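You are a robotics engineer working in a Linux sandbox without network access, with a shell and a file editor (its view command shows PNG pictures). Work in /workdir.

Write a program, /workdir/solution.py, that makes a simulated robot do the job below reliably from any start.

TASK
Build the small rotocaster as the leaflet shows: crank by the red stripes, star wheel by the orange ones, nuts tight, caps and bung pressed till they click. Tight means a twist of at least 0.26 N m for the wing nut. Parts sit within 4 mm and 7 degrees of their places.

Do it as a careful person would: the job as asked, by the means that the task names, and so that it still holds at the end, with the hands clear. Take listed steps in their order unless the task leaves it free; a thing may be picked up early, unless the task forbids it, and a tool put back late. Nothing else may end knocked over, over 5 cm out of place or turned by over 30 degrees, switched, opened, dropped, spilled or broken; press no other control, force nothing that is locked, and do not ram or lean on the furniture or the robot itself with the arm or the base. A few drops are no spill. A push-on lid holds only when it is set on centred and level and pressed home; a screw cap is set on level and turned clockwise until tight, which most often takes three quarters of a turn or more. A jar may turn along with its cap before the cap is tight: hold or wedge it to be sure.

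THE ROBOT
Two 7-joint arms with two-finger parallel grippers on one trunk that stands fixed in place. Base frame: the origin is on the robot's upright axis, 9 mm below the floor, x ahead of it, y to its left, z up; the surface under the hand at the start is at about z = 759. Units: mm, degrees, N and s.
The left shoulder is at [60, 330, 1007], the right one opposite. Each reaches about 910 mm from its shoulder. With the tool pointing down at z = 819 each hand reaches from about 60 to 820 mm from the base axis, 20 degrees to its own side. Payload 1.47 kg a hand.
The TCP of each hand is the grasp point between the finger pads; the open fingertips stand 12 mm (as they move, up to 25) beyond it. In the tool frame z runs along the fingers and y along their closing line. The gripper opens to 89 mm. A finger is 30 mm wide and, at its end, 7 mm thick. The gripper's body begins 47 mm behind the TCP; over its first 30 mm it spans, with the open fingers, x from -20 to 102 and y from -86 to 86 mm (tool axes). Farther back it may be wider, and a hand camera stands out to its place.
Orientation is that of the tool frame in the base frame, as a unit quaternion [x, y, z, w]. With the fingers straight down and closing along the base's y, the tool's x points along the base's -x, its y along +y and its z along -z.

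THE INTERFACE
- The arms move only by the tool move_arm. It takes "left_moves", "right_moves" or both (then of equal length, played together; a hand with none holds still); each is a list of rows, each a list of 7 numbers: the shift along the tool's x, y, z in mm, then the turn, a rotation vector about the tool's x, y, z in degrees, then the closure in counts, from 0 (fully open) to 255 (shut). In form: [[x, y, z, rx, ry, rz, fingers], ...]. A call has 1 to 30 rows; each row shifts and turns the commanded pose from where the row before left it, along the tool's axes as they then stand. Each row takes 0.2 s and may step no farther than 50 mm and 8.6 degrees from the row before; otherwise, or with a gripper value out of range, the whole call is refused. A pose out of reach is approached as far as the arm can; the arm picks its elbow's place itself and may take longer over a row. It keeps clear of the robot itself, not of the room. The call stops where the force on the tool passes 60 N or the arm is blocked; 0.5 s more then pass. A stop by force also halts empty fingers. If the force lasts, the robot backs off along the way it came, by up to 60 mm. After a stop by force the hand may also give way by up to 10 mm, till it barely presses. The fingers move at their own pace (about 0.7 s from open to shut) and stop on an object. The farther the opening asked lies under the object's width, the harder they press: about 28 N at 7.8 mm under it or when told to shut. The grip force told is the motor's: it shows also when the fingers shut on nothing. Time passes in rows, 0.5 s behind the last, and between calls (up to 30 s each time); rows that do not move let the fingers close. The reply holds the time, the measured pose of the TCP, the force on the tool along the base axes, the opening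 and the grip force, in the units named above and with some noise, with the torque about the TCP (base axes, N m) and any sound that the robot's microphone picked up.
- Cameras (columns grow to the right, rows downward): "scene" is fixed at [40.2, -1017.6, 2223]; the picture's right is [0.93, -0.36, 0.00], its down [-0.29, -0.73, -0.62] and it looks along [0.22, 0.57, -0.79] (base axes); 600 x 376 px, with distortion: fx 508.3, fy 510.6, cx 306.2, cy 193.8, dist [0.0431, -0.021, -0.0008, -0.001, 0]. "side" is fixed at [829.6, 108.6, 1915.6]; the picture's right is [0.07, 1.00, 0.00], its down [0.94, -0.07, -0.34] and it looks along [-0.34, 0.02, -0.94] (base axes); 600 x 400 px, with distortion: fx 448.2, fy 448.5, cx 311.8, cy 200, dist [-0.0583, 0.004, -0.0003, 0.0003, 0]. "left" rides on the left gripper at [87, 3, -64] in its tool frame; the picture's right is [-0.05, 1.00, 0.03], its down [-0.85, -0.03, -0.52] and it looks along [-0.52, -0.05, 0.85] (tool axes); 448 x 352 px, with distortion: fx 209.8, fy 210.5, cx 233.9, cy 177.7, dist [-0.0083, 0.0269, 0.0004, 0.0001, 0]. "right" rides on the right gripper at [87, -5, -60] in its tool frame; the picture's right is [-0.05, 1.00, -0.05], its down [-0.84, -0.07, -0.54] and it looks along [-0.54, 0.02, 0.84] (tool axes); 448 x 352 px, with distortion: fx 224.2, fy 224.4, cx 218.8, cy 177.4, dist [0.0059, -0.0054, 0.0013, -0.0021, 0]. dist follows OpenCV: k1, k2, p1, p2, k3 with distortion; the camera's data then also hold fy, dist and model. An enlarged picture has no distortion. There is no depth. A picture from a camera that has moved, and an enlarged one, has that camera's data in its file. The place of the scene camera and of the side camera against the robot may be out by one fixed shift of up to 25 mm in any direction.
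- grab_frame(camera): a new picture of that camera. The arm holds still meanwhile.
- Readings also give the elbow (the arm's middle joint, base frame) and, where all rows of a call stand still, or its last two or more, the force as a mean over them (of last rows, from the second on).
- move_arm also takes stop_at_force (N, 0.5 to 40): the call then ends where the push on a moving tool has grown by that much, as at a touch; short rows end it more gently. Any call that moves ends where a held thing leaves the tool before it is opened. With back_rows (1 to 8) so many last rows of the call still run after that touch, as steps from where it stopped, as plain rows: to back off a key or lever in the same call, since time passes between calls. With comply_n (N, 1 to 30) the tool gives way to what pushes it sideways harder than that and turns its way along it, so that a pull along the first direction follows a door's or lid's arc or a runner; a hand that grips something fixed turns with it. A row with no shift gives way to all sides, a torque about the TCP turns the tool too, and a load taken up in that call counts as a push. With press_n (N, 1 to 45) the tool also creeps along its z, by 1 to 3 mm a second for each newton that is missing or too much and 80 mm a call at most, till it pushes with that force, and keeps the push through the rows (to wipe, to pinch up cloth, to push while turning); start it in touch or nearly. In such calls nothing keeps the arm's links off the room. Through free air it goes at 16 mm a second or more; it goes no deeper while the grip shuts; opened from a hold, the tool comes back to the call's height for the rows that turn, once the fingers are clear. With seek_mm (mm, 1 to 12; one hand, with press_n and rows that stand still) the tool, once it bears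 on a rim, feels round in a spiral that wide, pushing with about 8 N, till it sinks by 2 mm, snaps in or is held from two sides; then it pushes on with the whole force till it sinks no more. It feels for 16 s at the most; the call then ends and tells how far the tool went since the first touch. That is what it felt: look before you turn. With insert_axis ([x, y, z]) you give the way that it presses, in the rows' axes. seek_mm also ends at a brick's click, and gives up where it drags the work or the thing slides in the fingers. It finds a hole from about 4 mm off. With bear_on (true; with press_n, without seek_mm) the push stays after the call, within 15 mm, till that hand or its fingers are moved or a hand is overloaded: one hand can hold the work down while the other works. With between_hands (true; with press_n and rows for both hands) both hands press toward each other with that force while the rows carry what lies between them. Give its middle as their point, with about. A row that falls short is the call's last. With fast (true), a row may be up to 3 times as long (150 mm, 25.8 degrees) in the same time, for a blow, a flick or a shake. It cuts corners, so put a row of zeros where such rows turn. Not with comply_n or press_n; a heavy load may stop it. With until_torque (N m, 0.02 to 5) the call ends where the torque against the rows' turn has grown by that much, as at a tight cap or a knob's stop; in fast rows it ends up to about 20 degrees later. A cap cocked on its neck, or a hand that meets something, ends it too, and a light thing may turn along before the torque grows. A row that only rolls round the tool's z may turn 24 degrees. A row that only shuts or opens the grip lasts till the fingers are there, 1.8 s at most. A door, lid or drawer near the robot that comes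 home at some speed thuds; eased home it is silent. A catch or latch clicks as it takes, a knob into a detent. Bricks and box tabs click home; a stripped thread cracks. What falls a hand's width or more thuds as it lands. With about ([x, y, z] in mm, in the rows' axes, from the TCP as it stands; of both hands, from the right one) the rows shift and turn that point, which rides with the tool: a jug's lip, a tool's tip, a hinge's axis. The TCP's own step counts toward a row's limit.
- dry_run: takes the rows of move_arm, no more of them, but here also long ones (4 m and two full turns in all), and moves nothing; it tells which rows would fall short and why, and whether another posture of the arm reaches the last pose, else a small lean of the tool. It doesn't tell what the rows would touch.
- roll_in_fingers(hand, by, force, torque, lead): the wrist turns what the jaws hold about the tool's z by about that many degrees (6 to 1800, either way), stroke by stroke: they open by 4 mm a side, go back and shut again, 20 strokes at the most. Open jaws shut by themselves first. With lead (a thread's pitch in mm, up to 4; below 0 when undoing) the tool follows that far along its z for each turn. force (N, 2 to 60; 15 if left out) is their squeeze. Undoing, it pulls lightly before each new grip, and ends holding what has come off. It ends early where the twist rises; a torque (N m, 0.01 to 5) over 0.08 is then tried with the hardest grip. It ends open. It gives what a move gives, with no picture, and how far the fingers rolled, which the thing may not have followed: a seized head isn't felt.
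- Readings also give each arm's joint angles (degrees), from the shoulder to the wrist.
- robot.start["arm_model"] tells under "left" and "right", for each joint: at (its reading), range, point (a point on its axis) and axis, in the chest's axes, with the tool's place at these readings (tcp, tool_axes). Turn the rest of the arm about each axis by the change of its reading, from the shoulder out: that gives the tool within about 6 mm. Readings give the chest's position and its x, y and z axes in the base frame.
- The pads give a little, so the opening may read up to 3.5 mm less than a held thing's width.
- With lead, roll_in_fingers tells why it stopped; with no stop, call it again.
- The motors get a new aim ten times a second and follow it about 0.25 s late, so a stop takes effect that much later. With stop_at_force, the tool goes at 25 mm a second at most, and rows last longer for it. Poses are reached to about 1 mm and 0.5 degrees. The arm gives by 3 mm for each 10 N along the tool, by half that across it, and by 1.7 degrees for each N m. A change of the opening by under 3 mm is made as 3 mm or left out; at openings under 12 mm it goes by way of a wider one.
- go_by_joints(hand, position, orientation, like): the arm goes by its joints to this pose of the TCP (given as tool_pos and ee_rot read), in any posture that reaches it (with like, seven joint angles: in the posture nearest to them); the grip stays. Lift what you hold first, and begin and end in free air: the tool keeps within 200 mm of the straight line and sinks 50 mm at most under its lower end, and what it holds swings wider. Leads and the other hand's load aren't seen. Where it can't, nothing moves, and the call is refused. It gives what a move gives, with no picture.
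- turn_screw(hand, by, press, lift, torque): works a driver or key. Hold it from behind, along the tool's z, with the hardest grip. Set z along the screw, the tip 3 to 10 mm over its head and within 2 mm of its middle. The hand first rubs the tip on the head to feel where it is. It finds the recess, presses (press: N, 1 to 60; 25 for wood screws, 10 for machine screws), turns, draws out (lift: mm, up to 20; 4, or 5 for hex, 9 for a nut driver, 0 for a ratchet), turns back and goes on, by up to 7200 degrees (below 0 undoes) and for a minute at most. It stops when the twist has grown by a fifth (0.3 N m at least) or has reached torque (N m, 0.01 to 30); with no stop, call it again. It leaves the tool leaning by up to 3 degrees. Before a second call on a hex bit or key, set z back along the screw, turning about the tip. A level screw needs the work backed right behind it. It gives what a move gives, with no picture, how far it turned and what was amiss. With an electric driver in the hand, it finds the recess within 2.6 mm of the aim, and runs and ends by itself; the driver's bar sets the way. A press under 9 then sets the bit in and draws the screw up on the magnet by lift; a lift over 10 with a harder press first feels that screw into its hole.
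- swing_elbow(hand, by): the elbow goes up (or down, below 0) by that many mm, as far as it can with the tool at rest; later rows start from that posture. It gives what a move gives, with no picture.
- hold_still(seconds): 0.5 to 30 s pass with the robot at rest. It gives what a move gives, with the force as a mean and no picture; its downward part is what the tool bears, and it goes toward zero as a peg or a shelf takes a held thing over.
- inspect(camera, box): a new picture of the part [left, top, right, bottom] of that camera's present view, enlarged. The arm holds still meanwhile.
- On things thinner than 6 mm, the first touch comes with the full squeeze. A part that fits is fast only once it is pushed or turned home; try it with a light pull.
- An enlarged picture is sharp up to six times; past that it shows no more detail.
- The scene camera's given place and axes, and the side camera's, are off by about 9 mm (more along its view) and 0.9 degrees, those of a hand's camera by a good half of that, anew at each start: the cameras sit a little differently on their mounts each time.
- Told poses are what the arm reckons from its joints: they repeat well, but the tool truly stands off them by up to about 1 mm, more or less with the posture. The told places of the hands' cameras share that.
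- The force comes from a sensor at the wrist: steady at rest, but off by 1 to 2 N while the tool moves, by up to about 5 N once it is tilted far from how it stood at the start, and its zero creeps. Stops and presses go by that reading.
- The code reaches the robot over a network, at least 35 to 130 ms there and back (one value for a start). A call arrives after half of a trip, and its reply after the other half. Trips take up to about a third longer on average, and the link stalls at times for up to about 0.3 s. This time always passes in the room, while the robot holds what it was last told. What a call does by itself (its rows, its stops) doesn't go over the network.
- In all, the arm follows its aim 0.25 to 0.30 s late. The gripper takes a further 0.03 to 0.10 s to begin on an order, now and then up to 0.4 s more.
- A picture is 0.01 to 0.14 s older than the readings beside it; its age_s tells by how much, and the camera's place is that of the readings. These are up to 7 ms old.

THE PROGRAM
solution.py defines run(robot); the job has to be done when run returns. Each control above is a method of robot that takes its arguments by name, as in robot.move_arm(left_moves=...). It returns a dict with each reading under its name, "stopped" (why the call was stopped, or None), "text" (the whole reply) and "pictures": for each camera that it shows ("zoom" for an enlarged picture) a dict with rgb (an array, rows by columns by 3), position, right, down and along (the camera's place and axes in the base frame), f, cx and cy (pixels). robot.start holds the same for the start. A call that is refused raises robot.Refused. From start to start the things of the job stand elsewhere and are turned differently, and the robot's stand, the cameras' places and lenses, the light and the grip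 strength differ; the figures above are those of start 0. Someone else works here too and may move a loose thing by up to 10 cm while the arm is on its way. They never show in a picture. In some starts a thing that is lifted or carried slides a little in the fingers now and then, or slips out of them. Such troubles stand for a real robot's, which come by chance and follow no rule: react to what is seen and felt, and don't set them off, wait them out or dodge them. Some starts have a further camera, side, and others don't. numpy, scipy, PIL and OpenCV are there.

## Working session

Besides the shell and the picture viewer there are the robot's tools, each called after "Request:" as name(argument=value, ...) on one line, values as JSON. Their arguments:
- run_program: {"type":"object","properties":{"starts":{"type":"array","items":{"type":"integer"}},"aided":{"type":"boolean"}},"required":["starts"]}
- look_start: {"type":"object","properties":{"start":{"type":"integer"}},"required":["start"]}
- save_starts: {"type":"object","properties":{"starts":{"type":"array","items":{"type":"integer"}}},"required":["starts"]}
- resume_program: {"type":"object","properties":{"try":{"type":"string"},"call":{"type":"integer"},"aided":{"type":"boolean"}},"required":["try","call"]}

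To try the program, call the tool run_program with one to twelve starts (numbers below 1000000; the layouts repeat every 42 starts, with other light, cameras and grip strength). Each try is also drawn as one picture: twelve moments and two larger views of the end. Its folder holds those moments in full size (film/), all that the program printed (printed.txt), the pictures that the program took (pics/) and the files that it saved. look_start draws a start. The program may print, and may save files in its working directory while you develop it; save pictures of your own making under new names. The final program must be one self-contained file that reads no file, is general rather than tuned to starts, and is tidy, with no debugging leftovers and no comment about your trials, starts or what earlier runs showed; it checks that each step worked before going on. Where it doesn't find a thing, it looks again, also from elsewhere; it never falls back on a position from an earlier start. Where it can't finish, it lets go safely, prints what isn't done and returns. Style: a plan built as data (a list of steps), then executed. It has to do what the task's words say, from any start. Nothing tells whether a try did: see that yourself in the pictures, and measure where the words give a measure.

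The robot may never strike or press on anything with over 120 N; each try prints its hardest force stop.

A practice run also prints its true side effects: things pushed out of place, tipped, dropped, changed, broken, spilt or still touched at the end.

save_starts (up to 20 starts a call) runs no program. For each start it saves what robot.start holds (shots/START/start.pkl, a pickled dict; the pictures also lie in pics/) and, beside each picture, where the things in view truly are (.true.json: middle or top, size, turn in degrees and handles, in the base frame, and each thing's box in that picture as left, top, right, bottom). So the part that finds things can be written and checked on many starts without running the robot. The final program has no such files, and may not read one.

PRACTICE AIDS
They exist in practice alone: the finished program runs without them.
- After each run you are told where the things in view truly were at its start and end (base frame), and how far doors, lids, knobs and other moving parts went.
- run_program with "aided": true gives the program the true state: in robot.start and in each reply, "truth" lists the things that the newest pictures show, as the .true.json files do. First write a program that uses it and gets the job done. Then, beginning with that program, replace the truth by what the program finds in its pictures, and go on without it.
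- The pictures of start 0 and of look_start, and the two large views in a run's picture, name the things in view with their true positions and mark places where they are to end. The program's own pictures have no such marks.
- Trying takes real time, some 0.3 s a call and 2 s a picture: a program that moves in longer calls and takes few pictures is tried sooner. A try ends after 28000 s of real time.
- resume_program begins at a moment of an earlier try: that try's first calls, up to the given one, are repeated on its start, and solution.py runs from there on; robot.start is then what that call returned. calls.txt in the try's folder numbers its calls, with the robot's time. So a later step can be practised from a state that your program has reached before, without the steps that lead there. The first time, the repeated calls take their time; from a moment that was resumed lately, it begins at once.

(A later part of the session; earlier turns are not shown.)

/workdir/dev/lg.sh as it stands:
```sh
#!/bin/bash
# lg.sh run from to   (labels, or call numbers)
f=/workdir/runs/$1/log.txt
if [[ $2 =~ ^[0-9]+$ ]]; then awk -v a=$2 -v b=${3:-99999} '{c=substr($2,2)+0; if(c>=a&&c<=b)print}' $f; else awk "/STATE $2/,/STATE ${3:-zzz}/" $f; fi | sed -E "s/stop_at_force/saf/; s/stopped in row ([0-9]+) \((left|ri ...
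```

```bash
cd /workdir && dev/lg.sh 031_start50 405 530 | cut -c1-210 | head -120
```

```text
[c406 p84] host upright [-1.1 .1 -1.] [.1 -. .2] sup .73
[c406 p84] CHECK [-.1 -.9 -.8 -.6 .6 .4]
[c406 p84] == STATE orange-side frame cap
[c406 p84] take black cap right 3.33 [7, 8] w 37.56 [311. -209. 763.]
[c407 p84] go_b l
[c409 p84] go_b r
[c410 p85] sight black cap [-.1 .5 .] [-. -. -.] sup .88
[c419 p85] go_b r
[c419 p85] PRINT orange-side frame cap: the black cap has slipped out of the fingers
[c421 p85] (state)
[c422 p85] go_b r
[c424 p86] go_b r
[c426 p87] go_b r
[c427 p88] cand black cap False (0.53, [426, -132, 753]) (0.51, [437, -135, 760]) (0.51, [437, -136, 760]) (0.46, [413, -125, 760])
[c427 p88] take black cap left 2.41 [0, 0] w 37.56 [426. -132. 763.]
[c428 p88] go_b r
[c430 p88] go_b l
[c431 p88] go_b l
[c433 p89] sight black cap [3.9 .8 -.] [. -. 3.1] sup .59
[c435 p89] go_b l
[c437 p89] go_b r
[c439 p90] go_b r
[c440 p91] examine black cap .0 [426.2 -131.8 762.8] [. . 1.]
[c440 p91] PRINT orange-side frame cap: the black cap isnt where it was
[c442 p91] (state)
[c443 p91] go_b r
[c445 p92] go_b r
[c447 p93] go_b r
[c448 p94] cand black cap False (0.32, [437, -135, 760]) (0.32, [426, -131, 753]) (0.32, [437, -135, 760]) (0.27, [412, -127, 760])
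[c448 p94] cand black cap True (0.33, [425, -131, 772]) (0.32, [437, -135, 760]) (0.32, [426, -131, 753]) (0.28, [431, -113, 772])
[c449 p94] go_b r
[c451 p95] go_b r
[c452 p96] examine black cap .74 [425.5 -131. 763.1] [. . -1.]
[c452 p96] take black cap right 3.72 [0, 0] w 37.56 [510. -361. 760.]
[c455 p96] go_b r
[c456 p97] sight black cap [-.6 .3 -.] [. . .7] sup .89
[c463 p97] set_down [495. 200. 766.]
[c465 p97] go_b r
[c466 p97] go_b r
[c469 p98] hand black cap [-1.4 .2 .4] [.2 .7 -.2] sup .88
[c472 p98] r {saf: 2.5} TOUCH [472.6 200.6 781.7] F [-.9 . .8] M [-.01 -.14 -.02] g 38.2
[c475 p98] take black cap right 23.01 [52, 37] w 37.56 [486. 201. 760.]
[c477 p98] go_b r
[c478 p99] sight black cap [-.5 -. -.7] [.1 . -.1] sup .88
[c487 p99] go_b r
[c488 p99] go_b r
[c490 p100] hand black cap [-.4 .3 .2] [-.2 -5.4 .3] sup .88
[c491 p101] sight outer frame [-.5 .1 .4] [.1 -. .2] sup .77
[c495 p102] hand black cap [1.5 .5 -1.2] [-.1 1. .] sup .82
[c495 p102] host outer frame [-.1 -.1 -.8] [-. -.1 -.] sup .81
[c498 p102] r {saf: 3} TOUCH [481.1 -55.8 919.8] F [-1.3 .5 .7] M [-.09 -.12 -.07] g 38.2
[c499 p102] r {p5} [481.4 -55. 919.] F [-2.4 -.7 5.6] M [-.07 -.25 -.08] g 38.2
[c500 p102] r {p1} [481.3 -55.6 919.7] F [-1.4 .2 .8] M [-.05 -.14 -.04] g 38.2
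[c502 p102] r {saf: 3} TOUCH [481.7 -55.7 919.7] F [-1.6 .6 .5] M [-.11 -.14 -.08] g 38.2
[c503 p102] r {p5} [481.4 -55.4 918.6] F [-1.4 .3 5.4] M [-.11 -.23 -.09] g 38.2
[c503 p102] SHORT 1.77
[c504 p102] r {p1} [480.9 -55.6 919.6] F [-.8 .6 2.8] M [-.11 -.13 -.08] g 38.2
[c506 p103] hand black cap [-.1 .1 .1] [. . .] sup .85
[c506 p103] host outer frame [-.7 -.7 -.8] [-.1 .1 -.2] sup .79
[c506 p103] (state)
[c510 p104] host outer frame [.4 -.4 .1] [-.1 -.1 -.2] sup .64
[c510 p104] CHECK [.2 -2. 2.9 -.3 -. -.1]
[c512 p104] go_b r
[c516 p104] r {saf: 4} TOUCH [500.9 -54.2 938.1] F [-.8 .6 .9] M [-.09 -.12 -.01] g .0
[c517 p104] r {p12} [501.5 -53.8 937.6] F [-3.1 -.9 12.2] M [-.16 .01 -.01] g .0
[c518 p104] r {p20} [501.8 -53.5 937.3] F [-4.9 -2.7 20.7] M [-.14 .01 -.02] g .0
[c519 p104] r {p28} {heard: snap} [501.8 -53.4 936.6] F [-6.7 -2.7 28.3] M [-.34 .08 -.02] g .0
[c520 p104] r {p1} [499.4 -55.4 936.6] F [.2 1.2 2.3] M [-.04 -.14 .01] g .0
[c525 p105] host outer frame [-.6 1.1 .1] [-. . -.5] sup .8
[c525 p105] CHECK [.3 -.1 1.8 -.4 -.1 -.2]
[c525 p105] == STATE plain-side frame cap
[c525 p105] PRINT plain-side frame cap: no black cap lies so that it can be taken
[c527 p105] (state)
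[c529 p105] go_b r
```

View /workdir/runs/031_start50/film.png

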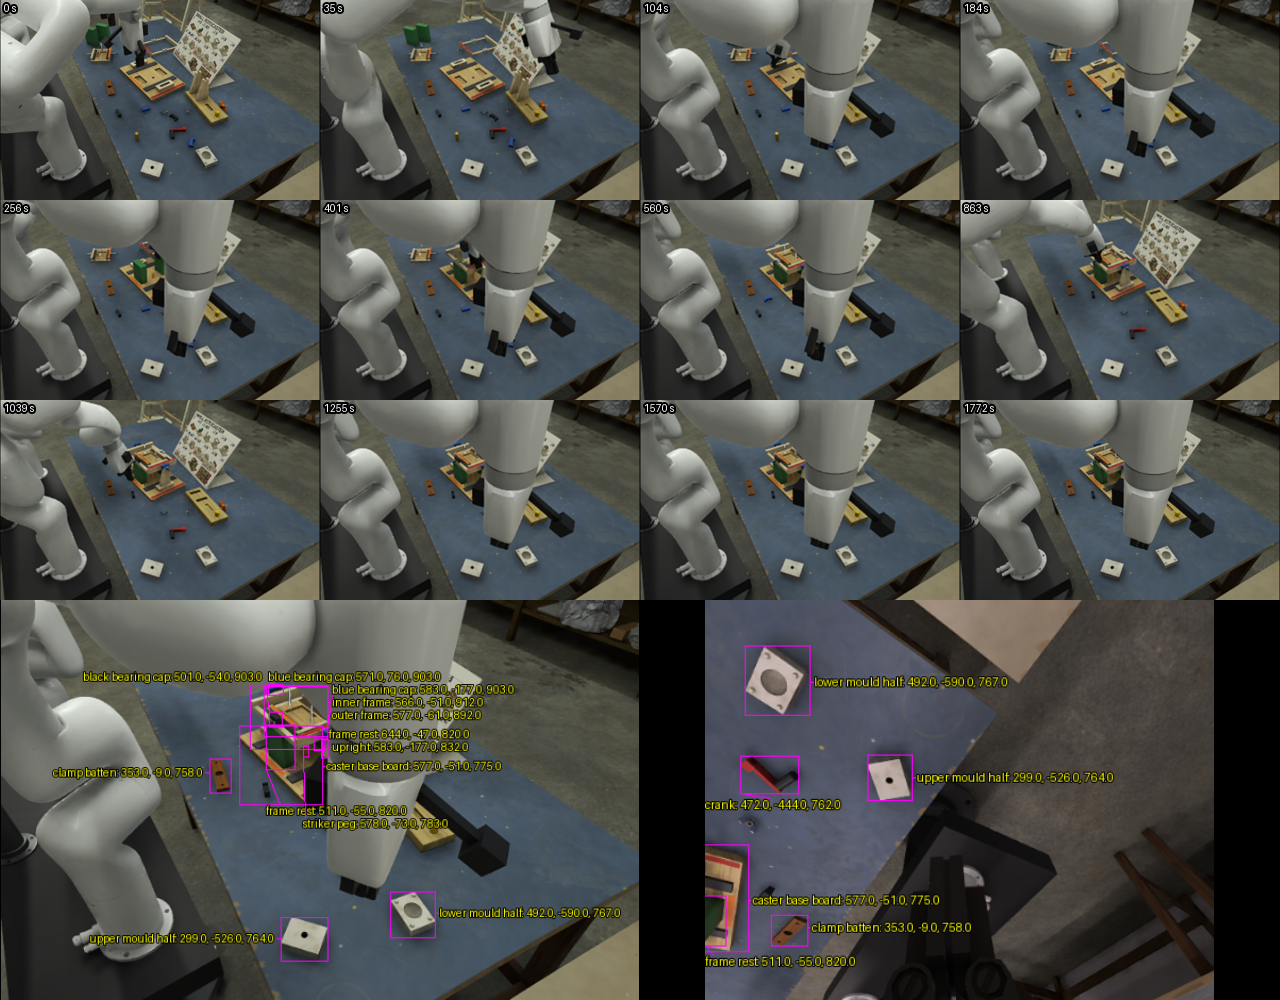

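```bash
cd /workdir && dev/lg.sh 031_start50 525 810 | grep -v "go_b" | cut -c1-210 | head -90
```

```text
[c525 p105] host outer frame [-.6 1.1 .1] [-. . -.5] sup .8
[c525 p105] CHECK [.3 -.1 1.8 -.4 -.1 -.2]
[c525 p105] == STATE plain-side frame cap
[c525 p105] PRINT plain-side frame cap: no black cap lies so that it can be taken
[c527 p105] (state)
[c534 p108] cand black cap False (0.19, [426, -131, 753]) (0.19, [437, -134, 760]) (0.19, [437, -135, 760]) (0.17, [412, -126, 760])
[c534 p108] cand black cap True (0.24, [506, -135, 792]) (0.24, [646, -128, 792]) (0.24, [518, -149, 774]) (0.24, [497, -127, 781])
[c543 p111] examine black cap .16 [518.8 -137.6 784.9] [. -.48 -.88]
[c551 p114] examine black cap .25 [641.7 -130.3 782.1] [. -.43 -.9]
[c573 p124] cand black cap False (0.28, [716, -448, 753]) (0.21, [426, -131, 753]) (0.18, [437, -134, 760]) (0.18, [438, -137, 760])
[c573 p124] cand black cap True (0.32, [652, 53, 774]) (0.24, [652, 48, 793]) (0.24, [658, -144, 774]) (0.22, [652, 33, 781])
[c579 p127] examine black cap .39 [652.9 43.8 796.9] [-.65 .49 .58]
[c579 p127] PRINT plain-side frame cap: no black cap lies so that it can be taken
[c581 p127] (state)
[c587 p130] cand black cap False (0.24, [426, -130, 753]) (0.16, [413, -130, 760]) (0.14, [436, -138, 760])
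[c587 p130] cand black cap True (0.27, [431, -112, 772]) (0.25, [612, 45, 774]) (0.25, [434, -113, 772]) (0.24, [426, -130, 753])
[c592 p132] examine black cap .18 [420.4 -117.2 776.1] [.86 -.52 .02]
[c601 p135] examine black cap .45 [605.5 39.6 801.1] [-.88 -.46 .07]
[c601 p135] PRINT plain-side frame cap: no black cap lies so that it can be taken
[c603 p135] (state)
[c609 p138] cand black cap False (0.18, [425, -130, 753]) (0.17, [436, -150, 760]) (0.14, [437, -136, 760]) (0.14, [415, -128, 760])
[c609 p138] cand black cap True (0.3, [550, 32, 793]) (0.29, [526, 38, 774]) (0.27, [513, 36, 774]) (0.25, [513, 30, 793])
[c616 p141] examine black cap .31 [536.6 32.7 821.7] [-.07 .98 .21]
[c623 p144] examine black cap .18 [515.6 35.9 789.7] [-.18 -.44 .88]
[c644 p154] cand black cap False (0.22, [425, -130, 753]) (0.21, [424, -130, 753]) (0.17, [437, -134, 760]) (0.16, [415, -127, 760])
[c644 p154] cand black cap True (0.25, [672, -125, 792]) (0.22, [425, -130, 753]) (0.21, [677, -135, 792]) (0.21, [546, 41, 774])
[c650 p157] examine black cap .35 [663.5 -133.5 791.9] [-.85 -.49 .18]
[c656 p159] examine black cap .0 [425.3 -130.4 762.8] [. -. 1.]
[c677 p169] cand black cap False (0.21, [426, -130, 753]) (0.21, [425, -131, 753]) (0.17, [414, -127, 760]) (0.17, [437, -134, 760])
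[c677 p169] cand black cap True (0.29, [641, 51, 774]) (0.24, [505, 46, 774]) (0.23, [673, -130, 792]) (0.21, [426, -130, 753])
[c683 p172] examine black cap .45 [632.9 41.6 794.9] [-.29 .48 .82]
[c683 p172] PRINT plain-side frame cap: no black cap lies so that it can be taken
[c685 p172] (state)
[c691 p175] cand black cap False (0.14, [426, -131, 753]) (0.09, [436, -138, 760]) (0.09, [416, -129, 760])
[c691 p175] cand black cap True (0.22, [546, -132, 793]) (0.18, [650, -141, 792]) (0.16, [545, -133, 792]) (0.14, [426, -131, 753])
[c698 p178] examine black cap .17 [543.2 -136.8 786.2] [-.37 -.45 .81]
[c706 p181] examine black cap .18 [655.4 -131.2 801.9] [.95 .3 -.05]
[c727 p191] cand black cap False (0.16, [721, -450, 753]) (0.14, [426, -131, 753]) (0.1, [436, -135, 760]) (0.1, [415, -127, 760])
[c727 p191] cand black cap True (0.22, [652, 52, 774]) (0.2, [506, 41, 792]) (0.18, [673, -150, 792]) (0.17, [489, 20, 792])
[c733 p194] examine black cap .31 [652.8 43.8 786.9] [.02 -.48 .88]
[c742 p197] examine black cap .21 [500.3 34.9 793.1] [-.93 .36 .09]
[c763 p207] cand black cap False (0.13, [426, -131, 753]) (0.1, [414, -127, 760]) (0.1, [437, -135, 760]) (0.1, [416, -129, 760])
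[c763 p207] cand black cap True (0.19, [495, 44, 781]) (0.19, [645, 50, 774]) (0.17, [672, -150, 792]) (0.16, [419, -149, 772])
[c769 p210] examine black cap .65 [672.7 -155.8 818.4] [.94 .02 .34]
[c769 p210] PRINT plain-side frame cap: no black cap lies so that it can be taken
[c771 p210] (state)
[c777 p213] cand black cap False (0.15, [401, -140, 760]) (0.12, [414, -126, 760]) (0.11, [426, -131, 753]) (0.1, [439, -134, 760])
[c777 p213] cand black cap True (0.2, [516, -153, 774]) (0.18, [654, -144, 774]) (0.15, [517, -150, 774]) (0.15, [401, -140, 760])
[c785 p216] examine black cap .15 [524.2 -146.5 805.4] [.08 -.63 -.77]
[c793 p219] examine black cap .48 [659.3 -149.7 793.7] [.09 .45 .89]
[c793 p219] PRINT plain-side frame cap: no black cap lies so that it can be taken
[c795 p219] (state)
[c801 p222] cand black cap False (0.36, [1003, -586, 753]) (0.13, [447, -113, 760]) (0.11, [414, -126, 760]) (0.1, [426, -131, 753])
[c801 p222] PRINT plain-side frame cap: no black cap lies so that it can be taken
[c803 p222] (state)
[c804 p222] PRINT Not done: plain-side frame cap, crank, star wheel, lower mould, upper mould, batten, first wing nut, second wing nut, bung
[c804 p222] == STATE end
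[c804 p222] PRINT real 2050 cpu 695 pics 222
```

```bash
cd /workdir && cat src/g_planning.py
```

```text
# ---------------------------------------------------------------------------
# Choosing the arm and the grip
# ---------------------------------------------------------------------------

# A point between the pads, the closing line, the width there, how far the fingertips may go past
# the point, and how much worse this grip is than the best.
Grip = collections.namedtuple("Grip", "point axis width deepest cost", defaults=(0,))
CAP_GRIPS = [Grip((0, 0, 11), X, 38.6, 8), Grip((0, 0, 14), Y, 14.2, 5.5, 1)]
MOULD_GRIPS = [Grip((0, 0, 16), Y, 53.8, 11), Grip((0, 0, 16), X, 69.8, 11, 1)]
GRIPS = {
    "peg": [Grip((0, 0, 38), Y, 14, 14)],
    "rest": [Grip((0, 0, 102), Y, 36, 20), Grip((0, 0, 100), X, 80, 20, 4)],
    "upright": [Grip((0, 0, 125), Y, 15, 20), Grip((0, 0, 134), X, 28, 8, 2)],
    "outer frame": [grip for a, b in itertools.product((1, -1), repeat=2) for grip in (
        Grip((106.5 * a, 38 * b, 17), X, 14.2, 14), Grip((36 * a, 78.1 * b, 8), Y, 14, 5.5, 3))],
    "inner frame": [Grip((x, y, 17), Y, 12.1, 14) for x in (-27, 27) for y in (-52.15, 52.15)],
    "blue cap": CAP_GRIPS, "black cap": CAP_GRIPS,
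    "crank": [Grip((35, -52, 0), Y, 17.8, 5.5), Grip((7.8, 0, 0), X, 15.6, 5.5, 2)],
    "star wheel": [Grip((0, 0, 17), X, 42.4, 36), Grip((0, 0, 13), Y, 14, 14, 1)],
    "lower mould": MOULD_GRIPS, "upper mould": MOULD_GRIPS,
    "batten": [Grip((0, 0, 5.5), Y, 32, 3.5), Grip((28, 0, 5.5), Y, 32, 3.5, 3)],
    "wing nut": [Grip((0, 0, 16), Y, 3.2, 3.5)],
    "bung": [Grip((0, 0, 18), Y, 18, 8)],
}
DEPTHS, SIDE_SHIFTS = (36, 20, 14, 11, 8, 5.5, 3.5, 1.5), (0, -6, 6, -11, 11)
MOST_LEAN, MOST_COST, RELAY_COST = 62, 45, 15
HOP = 6  # how far over the table a part may be let go when the fingers touch down first

# hold is the part's pose in the tool frame; start and goal are its poses before and after.
Transfer = collections.namedtuple("Transfer", "cost arm hold width start goal")
# The level stretch that a part comes in by, from its goal, and whether the tool must stand on its axis.
Arrival = collections.namedtuple("Arrival", "back coaxial", defaults=(0 * Z, False))


def alike(thing, T):
    """All poses in which the thing looks as it does at T."""
    middle = thing.shape.middle
    return [T @ pose(middle - R @ middle, R) for R in KINDS[thing.name].symmetry]


def lean_cost(T):
    """Leaning is bad, the more so with the camera low; pads that slope can't be trusted."""
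    camera, slope, along = np.moveaxis(T[..., 2, :3], -1, 0)
    lean = np.degrees(np.arccos(np.clip(-along, -1, 1)))
    cost = (lean / 18) ** 2 + 4 * np.minimum(camera, 0) ** 2 + 40 * slope ** 2
    return np.where(lean < MOST_LEAN, cost, np.inf)


def reach_cost(obstacles, arm, T, points):
    """How awkward it is for the arm to come down to T from where these points of the tool clear everything."""
    slack = np.inf
    for P in (T, shifted(T, Z * max(obstacles.rise(arm, T, points), 50))):
        joints = arm.posture(P)
        if joints is None:
            return np.inf
        slack = min(slack, arm.slack(joints))
    return np.inf if obstacles.under_forearm(arm, T) else 0.2 * max(20 - slack, 0) + 3 * max(5 - slack, 0)


def room_cost(obstacles, T, width, back=0 * Z):
    """How tight it is for the hand at T, shut and a little open, coming from above and then from `back`."""
    room = obstacles.clearance(T, width)
    for offset in (0 * Z, back + 12 * Z, back + 35 * Z, back + 80 * Z) + (back,) * bool(back.any()):
        if room > 1.2:
            room = min(room, obstacles.clearance(shifted(T, offset), min(width + 6, FULL_GAP)))
    return max(4 - room, 0) if room > 1.2 else np.inf


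def mishap_cost(bench, T):
    """Tool poses at which things keep going wrong are shunned."""
    mishaps = sum((np.abs(twist_between(T, U)) < [20, 20, 20, 17, 17, 17]).all() for U in bench.mishaps)
    return min(2 * mishaps ** 2, 18)


def easiest(bench, poses, gap, *touched):
    """The arm, and that one of the tool poses, which it reaches best without touching other things."""
    obstacles, best = bench.obstacles(*touched), (np.inf, None, None)
    for T, arm in itertools.product(sorted(poses, key=lean_cost), bench.arms):
        cost = lean_cost(T) + mishap_cost(bench, T) + (arm is not bench.active)
        if cost < best[0]:
            cost += reach_cost(obstacles, arm, T, hand_points(0))
        if cost < best[0]:
            best = min(best, (cost + room_cost(obstacles, T, gap), arm, T), key=lambda entry: entry[0])
    if best[1] is None:
        raise Trouble("neither hand can get there")
    bench.venture = [best[2]]
    return best[1:]


def seats(bench, grip, R):
    """(cost, tool pose within the part) for each way to seat the pads at a grip; the best comes first."""
    point, reach = np.array(grip.point) * bench.scale, tip_reach(grip.width * bench.scale)
    return sorted(((0.15 * abs(aside) + 3 * np.log(grip.deepest / depth + 1) - 2,
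                    pose(point + R @ [aside, 0, depth * bench.scale - reach], R))
                   for depth in DEPTHS if depth <= grip.deepest for aside in SIDE_SHIFTS), key=lambda seat: seat[0])


def orientations(grip):
    """The ways in which the tool may point at a grip, as rotations within the part."""
    for side, tilt in itertools.product((1, -1), np.arange(0, 360, 7.5)):
        y, z = side * grip.axis, turn(grip.axis * tilt) @ -Z
        yield np.column_stack([np.cross(y, z), y, z])


def free_spots(bench, thing):
    """Roomy places on the table: a handy one for each arm, and two that both may reach."""
    free = np.uint8(bench.bare > 0.5)
    for other in bench.things:
        if other is not thing:
            paint(free, footprint(other), 0)
    room = cv2.distanceTransform(free, cv2.DIST_L2, 5) * CELL - 0.9 * thing.shape.radius
    points = cell_points(bench.table)
    stretch = [np.abs(np.linalg.norm((points - arm.shoulder)[..., :2], axis=-1) - 450) for arm in bench.arms]
    spots, taken = [], room < 5
    for awkward in (np.maximum(*stretch),) * 2 + tuple(stretch):
        worth = np.minimum(room, 70) - np.maximum(awkward - 60, 0) / 3 - np.linalg.norm(points - thing.middle, axis=-1) / 30
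        if not taken.all():
            spots.append(points[~taken][worth[~taken].argmax()])
            taken = taken | (np.linalg.norm(points - spots[-1], axis=-1) < 60)
    return spots


def lying(thing, spots, up):
    """Poses in which the thing can be set down at the spots with this axis up."""
    shape = thing.shape
    return [pose(spot - R @ shape.middle * [1, 1, 0] - Z * (shape.vertices @ R[2]).min(), R)
            for spot in spots for R in attitudes(up, KINDS[thing.name].symmetry, 45)]


def route_cost(route):
    return sum(transfer.cost + RELAY_COST for transfer in route) - RELAY_COST if route else np.inf


class Planner:
    """Finds ways to move one thing while all else stands still."""

    def __init__(self, bench, thing):
        self.bench, self.thing, self.obstacles, self.known = bench, thing, bench.obstacles(thing), {}
        self.itself = Obstacles([Thing(thing.name, thing.shape, np.eye(4))], -np.inf)

    def recall(self, function, *arguments):
        key = (function, *[np.int32(a * 100 + 1e6 + 0.3).tobytes() if isinstance(a, np.ndarray) else a for a in arguments])
            self.known[key] = function(*arguments)

    def reach(self, arm, T):
        points = np.vstack([hand_points(40), Z * 25 - T[2, :3] * np.ptp(self.thing.shape.vertices[:, 2])])
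        return reach_cost(self.obstacles, arm, T, points) + mishap_cost(self.bench, T)

    def best_end(self, arm, poses, grasp, seat, width, back, worst):
        """(cost, pose) for that one of the part's poses at which the arm holds it best."""
        best, leans = (np.inf, None), lean_cost(poses @ grasp)
        for i in np.argsort(leans.round(2), kind="stable"):
            cost = leans[i]
            if cost < worst:
                cost += max(self.recall(self.reach, arm, shifted(poses[i] @ grasp, back * k)) for k in (0, 1))
            if cost < worst:
                cost += self.recall(room_cost, self.obstacles, poses[i] @ seat, width, back)
            if cost < worst:
                best, worst = (cost, poses[i]), cost - 1 - (len(poses) > 8) * 2
        return best

    def transfer(self, starts, goals, arrival, worst, arms):
        """The best way to bring the thing with one grip from one of the starts to one of the goals, or None."""
        ends = [np.array([U for T in poses for U in alike(self.thing, T)]) for poses in (starts, goals)]
        order, worst, best = np.argsort([len(poses) for poses in ends]), min(worst, MOST_COST), None
        options = [([lean_cost(poses @ pose(R=R)).min() for poses in ends] + [grip.cost], grip, R)
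                   for grip in GRIPS[self.thing.name] for R in orientations(grip)]
        for least, grip, R in sorted(options, key=lambda option: sum(option[0])):
            width = grip.width * self.bench.scale
            ways = seats(self.bench, grip, R) if sum(least) < worst and width < FULL_GAP - 2 else []
            if arrival.coaxial:
                ways = [(cost, seat) for cost, seat in ways if np.abs(seat[:2, 2:]).max() < 0.01]
            for (seat_cost, seat), arm in itertools.product(ways, arms):
                costs, chosen = least + [seat_cost + 0.4 * (arm is not self.bench.active)], [None, None]
                if sum(costs) >= worst or self.recall(self.itself.clearance, seat, width + 3) < 1:
                    continue
                for i in order:
                    if sum(costs) < worst:
                        costs[i], chosen[i] = self.best_end(
                            arm, ends[i], ways[0][1], seat, width, arrival.back * i, worst - sum(costs) + costs[i])
                if sum(costs) < worst:
                    worst, best = sum(costs) - 0.3, Transfer(sum(costs), arm, inverse(seat), width, *chosen)
        return best

    def route(self, goals, arrival, legs, worst=np.inf):
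        """Up to so many transfers that bring the thing to a goal, by way of the table; [] if there are none."""
        kind, arms = KINDS[self.thing.name], self.bench.arms
        direct = self.transfer([self.thing.pose], goals, arrival, worst, arms)
        best, worst = ([direct], direct.cost) if direct else ([], worst)
        usual = any(T[2, :3] @ up > 0.95 for T in alike(self.thing, self.thing.pose) for up in kind.ups)
        for up, arm in itertools.product(kind.ups + kind.odd_ups * (legs > 2 and not usual), arms):
            if legs == 1 or worst < RELAY_COST + 3:
                break
            stops = lying(self.thing, self.recall(free_spots, self.bench, self.thing), up)
            last = stops and self.transfer(stops, goals, arrival, worst - RELAY_COST, [arm])
            if last:
                seat = inverse(last.hold)
                stops = [shifted(T, Z * HOP) for T in stops if self.best_end(
                    arm, np.array(alike(self.thing, T)), seat, seat, last.width, 0 * Z, last.cost + 3)[0] < np.inf]
                first = stops and self.route(stops, Arrival(), legs - 1, worst - RELAY_COST - last.cost)
                if first:
                    best, worst = first + [last], route_cost(first + [last])
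        return best
```

```bash
cd /workdir && cat src/b_parts.py
```

```text
# ---------------------------------------------------------------------------
# The kit, at its nominal size
# ---------------------------------------------------------------------------


def fork(floor, y, colour):
    """The two prongs of an open bearing."""
    outline = [(4.4, floor), (14, floor), (14, floor + 9), (6.4, floor + 9), (4.4, floor + 7)]
    return mirrored("x", prism("y", outline, y, colour))


def axles(axis, root, drive):
    """A frame's stub axles; the one toward `drive` (+1 or -1) has a collar and a square end."""
    def stub(diameter, start, end, sign=drive):
        return rod(axis, diameter, (sign * start, sign * end), "steel", at=(0, 18))

    square, tip = rectangle(8, (14, 22)), rectangle(5, (15.5, 20.5))
    start, shoulder, collar, plain_end = root
    return [stub(14, start, shoulder), stub(14, start, shoulder, -drive), stub(8, shoulder, collar),
            stub(8, shoulder, plain_end, -drive), stub(11, collar, collar + 4),
            loft(axis, {drive * (collar + 4): square, drive * (collar + 20): square, drive * (collar + 22): tip},
                 "steel")]


SOLIDS = {
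    "board": [
        box(339.8, 219.6, (3.4, 21), "wood",
            holes=[*mirrored("y", box(81, (49.6, 86.6), (9, 21))), rod("z", 14.5, (7, 21), at=(22, 0))]),
        *mirrored("x", box((74.4, 106.7), 202.3, (21, 25), "slate"),
                  box((111.3, 148.9), 95.4, (21, 43), "pale", holes=[box((122.4, 137.8), 60.7, (21, 43))])),
        box((152.2, 167.3), 212.3, (21, 21.3), "red"), box(120.6, (-106.4, -92), (21, 21.3), "orange")],
    "rack": [box(230, 90, (0, 26), "wood",
                 holes=[box((-55.3, -7), 15.3, (18, 26)), box((22, 38), 61.5, (8, 26)), box((82, 98), 61.5, (8, 26))])],
    "peg": [lathed("z", {0: 12, 1: 14.1, 46.2: 14.1, 47.2: 12.1}, "ochre")],
    "rest": [box(79.6, 35.6, (0, 118.6), "green")],
    "upright": [
        prism("y", [(-30, 0), (30, 0), (30, 46), (14, 124), (-14, 124), (-30, 46)], (-7.5, 7.5), "pale"),
        box(28, 15, (124, 133), "pale"), *fork(133, (-7.5, 7.5), "pale")],
    "outer frame": [
        *mirrored("x", box((99.4, 113.6), 170.2, (0, 27.6), "pale")),
        *mirrored("y", box(198.8, (71.1, 85.1), (0, 13.8), "pale"), *fork(13.8, (71.1, 85.1), "white")),
        box((100.3, 112.7), 166.4, (27.6, 27.9), "red"), *axles("x", (113.6, 120.8, 139, 141), 1)],
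    "inner frame": [
        *mirrored("x", box((63.2, 75.2), 116.2, (0, 13.8), "pale"),
                  lathed("z", {13.8: 6, 67.5: 6, 69: 4}, "steel", at=(50.2, 0))),
        *mirrored("y", box(126.4, (46.1, 58.2), (0, 25.6), "pale")),
        box(126.4, 68, (0, 13.8), "wood", holes=[box(71, 55.2, (6, 13.8))]),
        box(122.4, (-57.3, -47), (25.6, 25.9), "orange"), *axles("y", (58.2, 68.5, 87, 88), -1)],
    "crank": [box((0, 15.6), 17.8, 17.8, "red", holes=[prism("x", rectangle(8.4, 8.4), (0, 15.6))]),
              box((9, 15.6), (-61.4, -8.9), 17.8, "red"), rod("x", 17.8, (15.6, 52.8), "black", at=(-52, 0))],
    "star wheel": [
        box(18, 14, 18, "orange", holes=[prism("y", rectangle(8.5, 8.5), (-7, 7))]),
        *mirrored("x", *mirrored("z", prism("y", [(9, 4.8), (21.2, 17), (17, 21.2), (4.8, 9)], (-7, 7),
                                            "orange")))],
    "lower mould": [
        box(69.8, 53.8, (0, 21.8), "white", holes=[rod("z", 34.8, (8, 21.8))]),
        *mirrored("x", *mirrored("y", lathed("z", {21.8: 8.8, 27: 5.3}, "white", at=(27, 19))))],
    "upper mould": [box(69.8, 53.8, (0, 21.8), "white",
                        holes=[rod("z", 13, (14, 21.8)), rod("z", 34.8, (0, 14))])],
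    "batten": [box(128, 32, (0, 10), "brown",
                   holes=[rod("z", 20.8, (0, 10)), *mirrored("x", rod("z", 7, (0, 10), at=(50.2, 0)))])],
    "wing nut": [
        rod("z", 19.4, (0, 2.2), "steel", holes=[rod("z", 6.7, (0, 2.2))]),
        rod("z", 13.3, (2.2, 10.2), "steel", holes=[rod("z", 6.7, (2.2, 10.2))]),
        *mirrored("x", prism("y", [(5.3, 2), (12.3, 4.4), (18.7, 10.9), (18.7, 17.9), (16.2, 21.4), (10.4, 21.4),
                                   (5.3, 10)], (-1.55, 1.55), "steel"))],
    "bung": [rod("z", 12.4, (-5, 0), "yellow"), lathed("z", {0: 18, 24.1: 18, 26.2: 14}, "yellow")],
}
SOLIDS.update({colour + " cap": [box(38.6, 14.2, (8, 19.8), colour),
                                 *mirrored("x", box((14.5, 19.3), 14.2, (0, 8), colour))]
               for colour in ("blue", "black")})
IN_RACK = [("upright", pose((x, 0, 8), turn(Z * 90))) for x in (30, 90)] + [("bung", pose((-90, 0, 28)))]
SOLIDS["full rack"] = SOLIDS["rack"] + [solid.moved(T) for name, T in IN_RACK for solid in SOLIDS[name]]
RACK_PLACES = IN_RACK + [("star wheel", pose((-31, 0, 39.7)))]
SOLIDS["leaflet"] = [prism("y", [(0, 0), (4, 0), (139, 290), (135, 290)], (-207, 207), "paper"),
                     box((4, 188), 414, (0, 2), "paper")]
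# The leaflet's drawing of the finished job from above: x runs to its right, y up the page.
TOP_VIEW = pose((22, -134, 47), np.column_stack([-Y, unit([135, 0, 290]), unit([-290, 0, 135])]))

# For each kind of thing: how many there are, the colour it is spotted by, the turns that leave it
# unchanged, the axes that point up as it is laid out, and those that may do so after a fall.
ROUND = [turn(Z * a) for a in range(0, 360, 30)]
SINGLE, HALF_TURN = ROUND[:1], ROUND[::6]
BRICK = [A @ B for A in HALF_TURN for B in (np.eye(3), turn(X * 180))]
Kind = collections.namedtuple("Kind", "count colour symmetry ups odd_ups", defaults=([Z], []))
KINDS = {
    "outer frame": Kind(1, "red", SINGLE),
    "inner frame": Kind(1, "orange", SINGLE),
    "rest": Kind(2, "green", BRICK, [Z], [Y, X]),
    "upright": Kind(2, "pale", HALF_TURN, [Z], [Y]),
    "bung": Kind(1, "yellow", ROUND, [Z], [X, -Z]),
    "batten": Kind(1, "brown", BRICK, [Z], [Y]),
    "crank": Kind(1, "red", SINGLE, [Z], [-Z, unit([1, -0.17, 0])]),
    "star wheel": Kind(1, "orange", [A @ turn(Y * a) for A in BRICK for a in (0, 90)], [Z, Y]),
    "upper mould": Kind(1, "white", HALF_TURN, [Z], [Y, X, -Z]),
    "lower mould": Kind(1, "white", HALF_TURN, [Z], [Y, X, -Z]),
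    "peg": Kind(1, "ochre", [A @ B for A in ROUND for B in BRICK[:2]], [Z], [X]),
    "blue cap": Kind(2, "blue", HALF_TURN, [Z, Y], [X, -Z]),
    "black cap": Kind(2, "black", HALF_TURN, [Z, Y], [X, -Z]),
    "wing nut": Kind(2, "steel", HALF_TURN, [Z], [unit([0, 1, -0.41])]),
}
```

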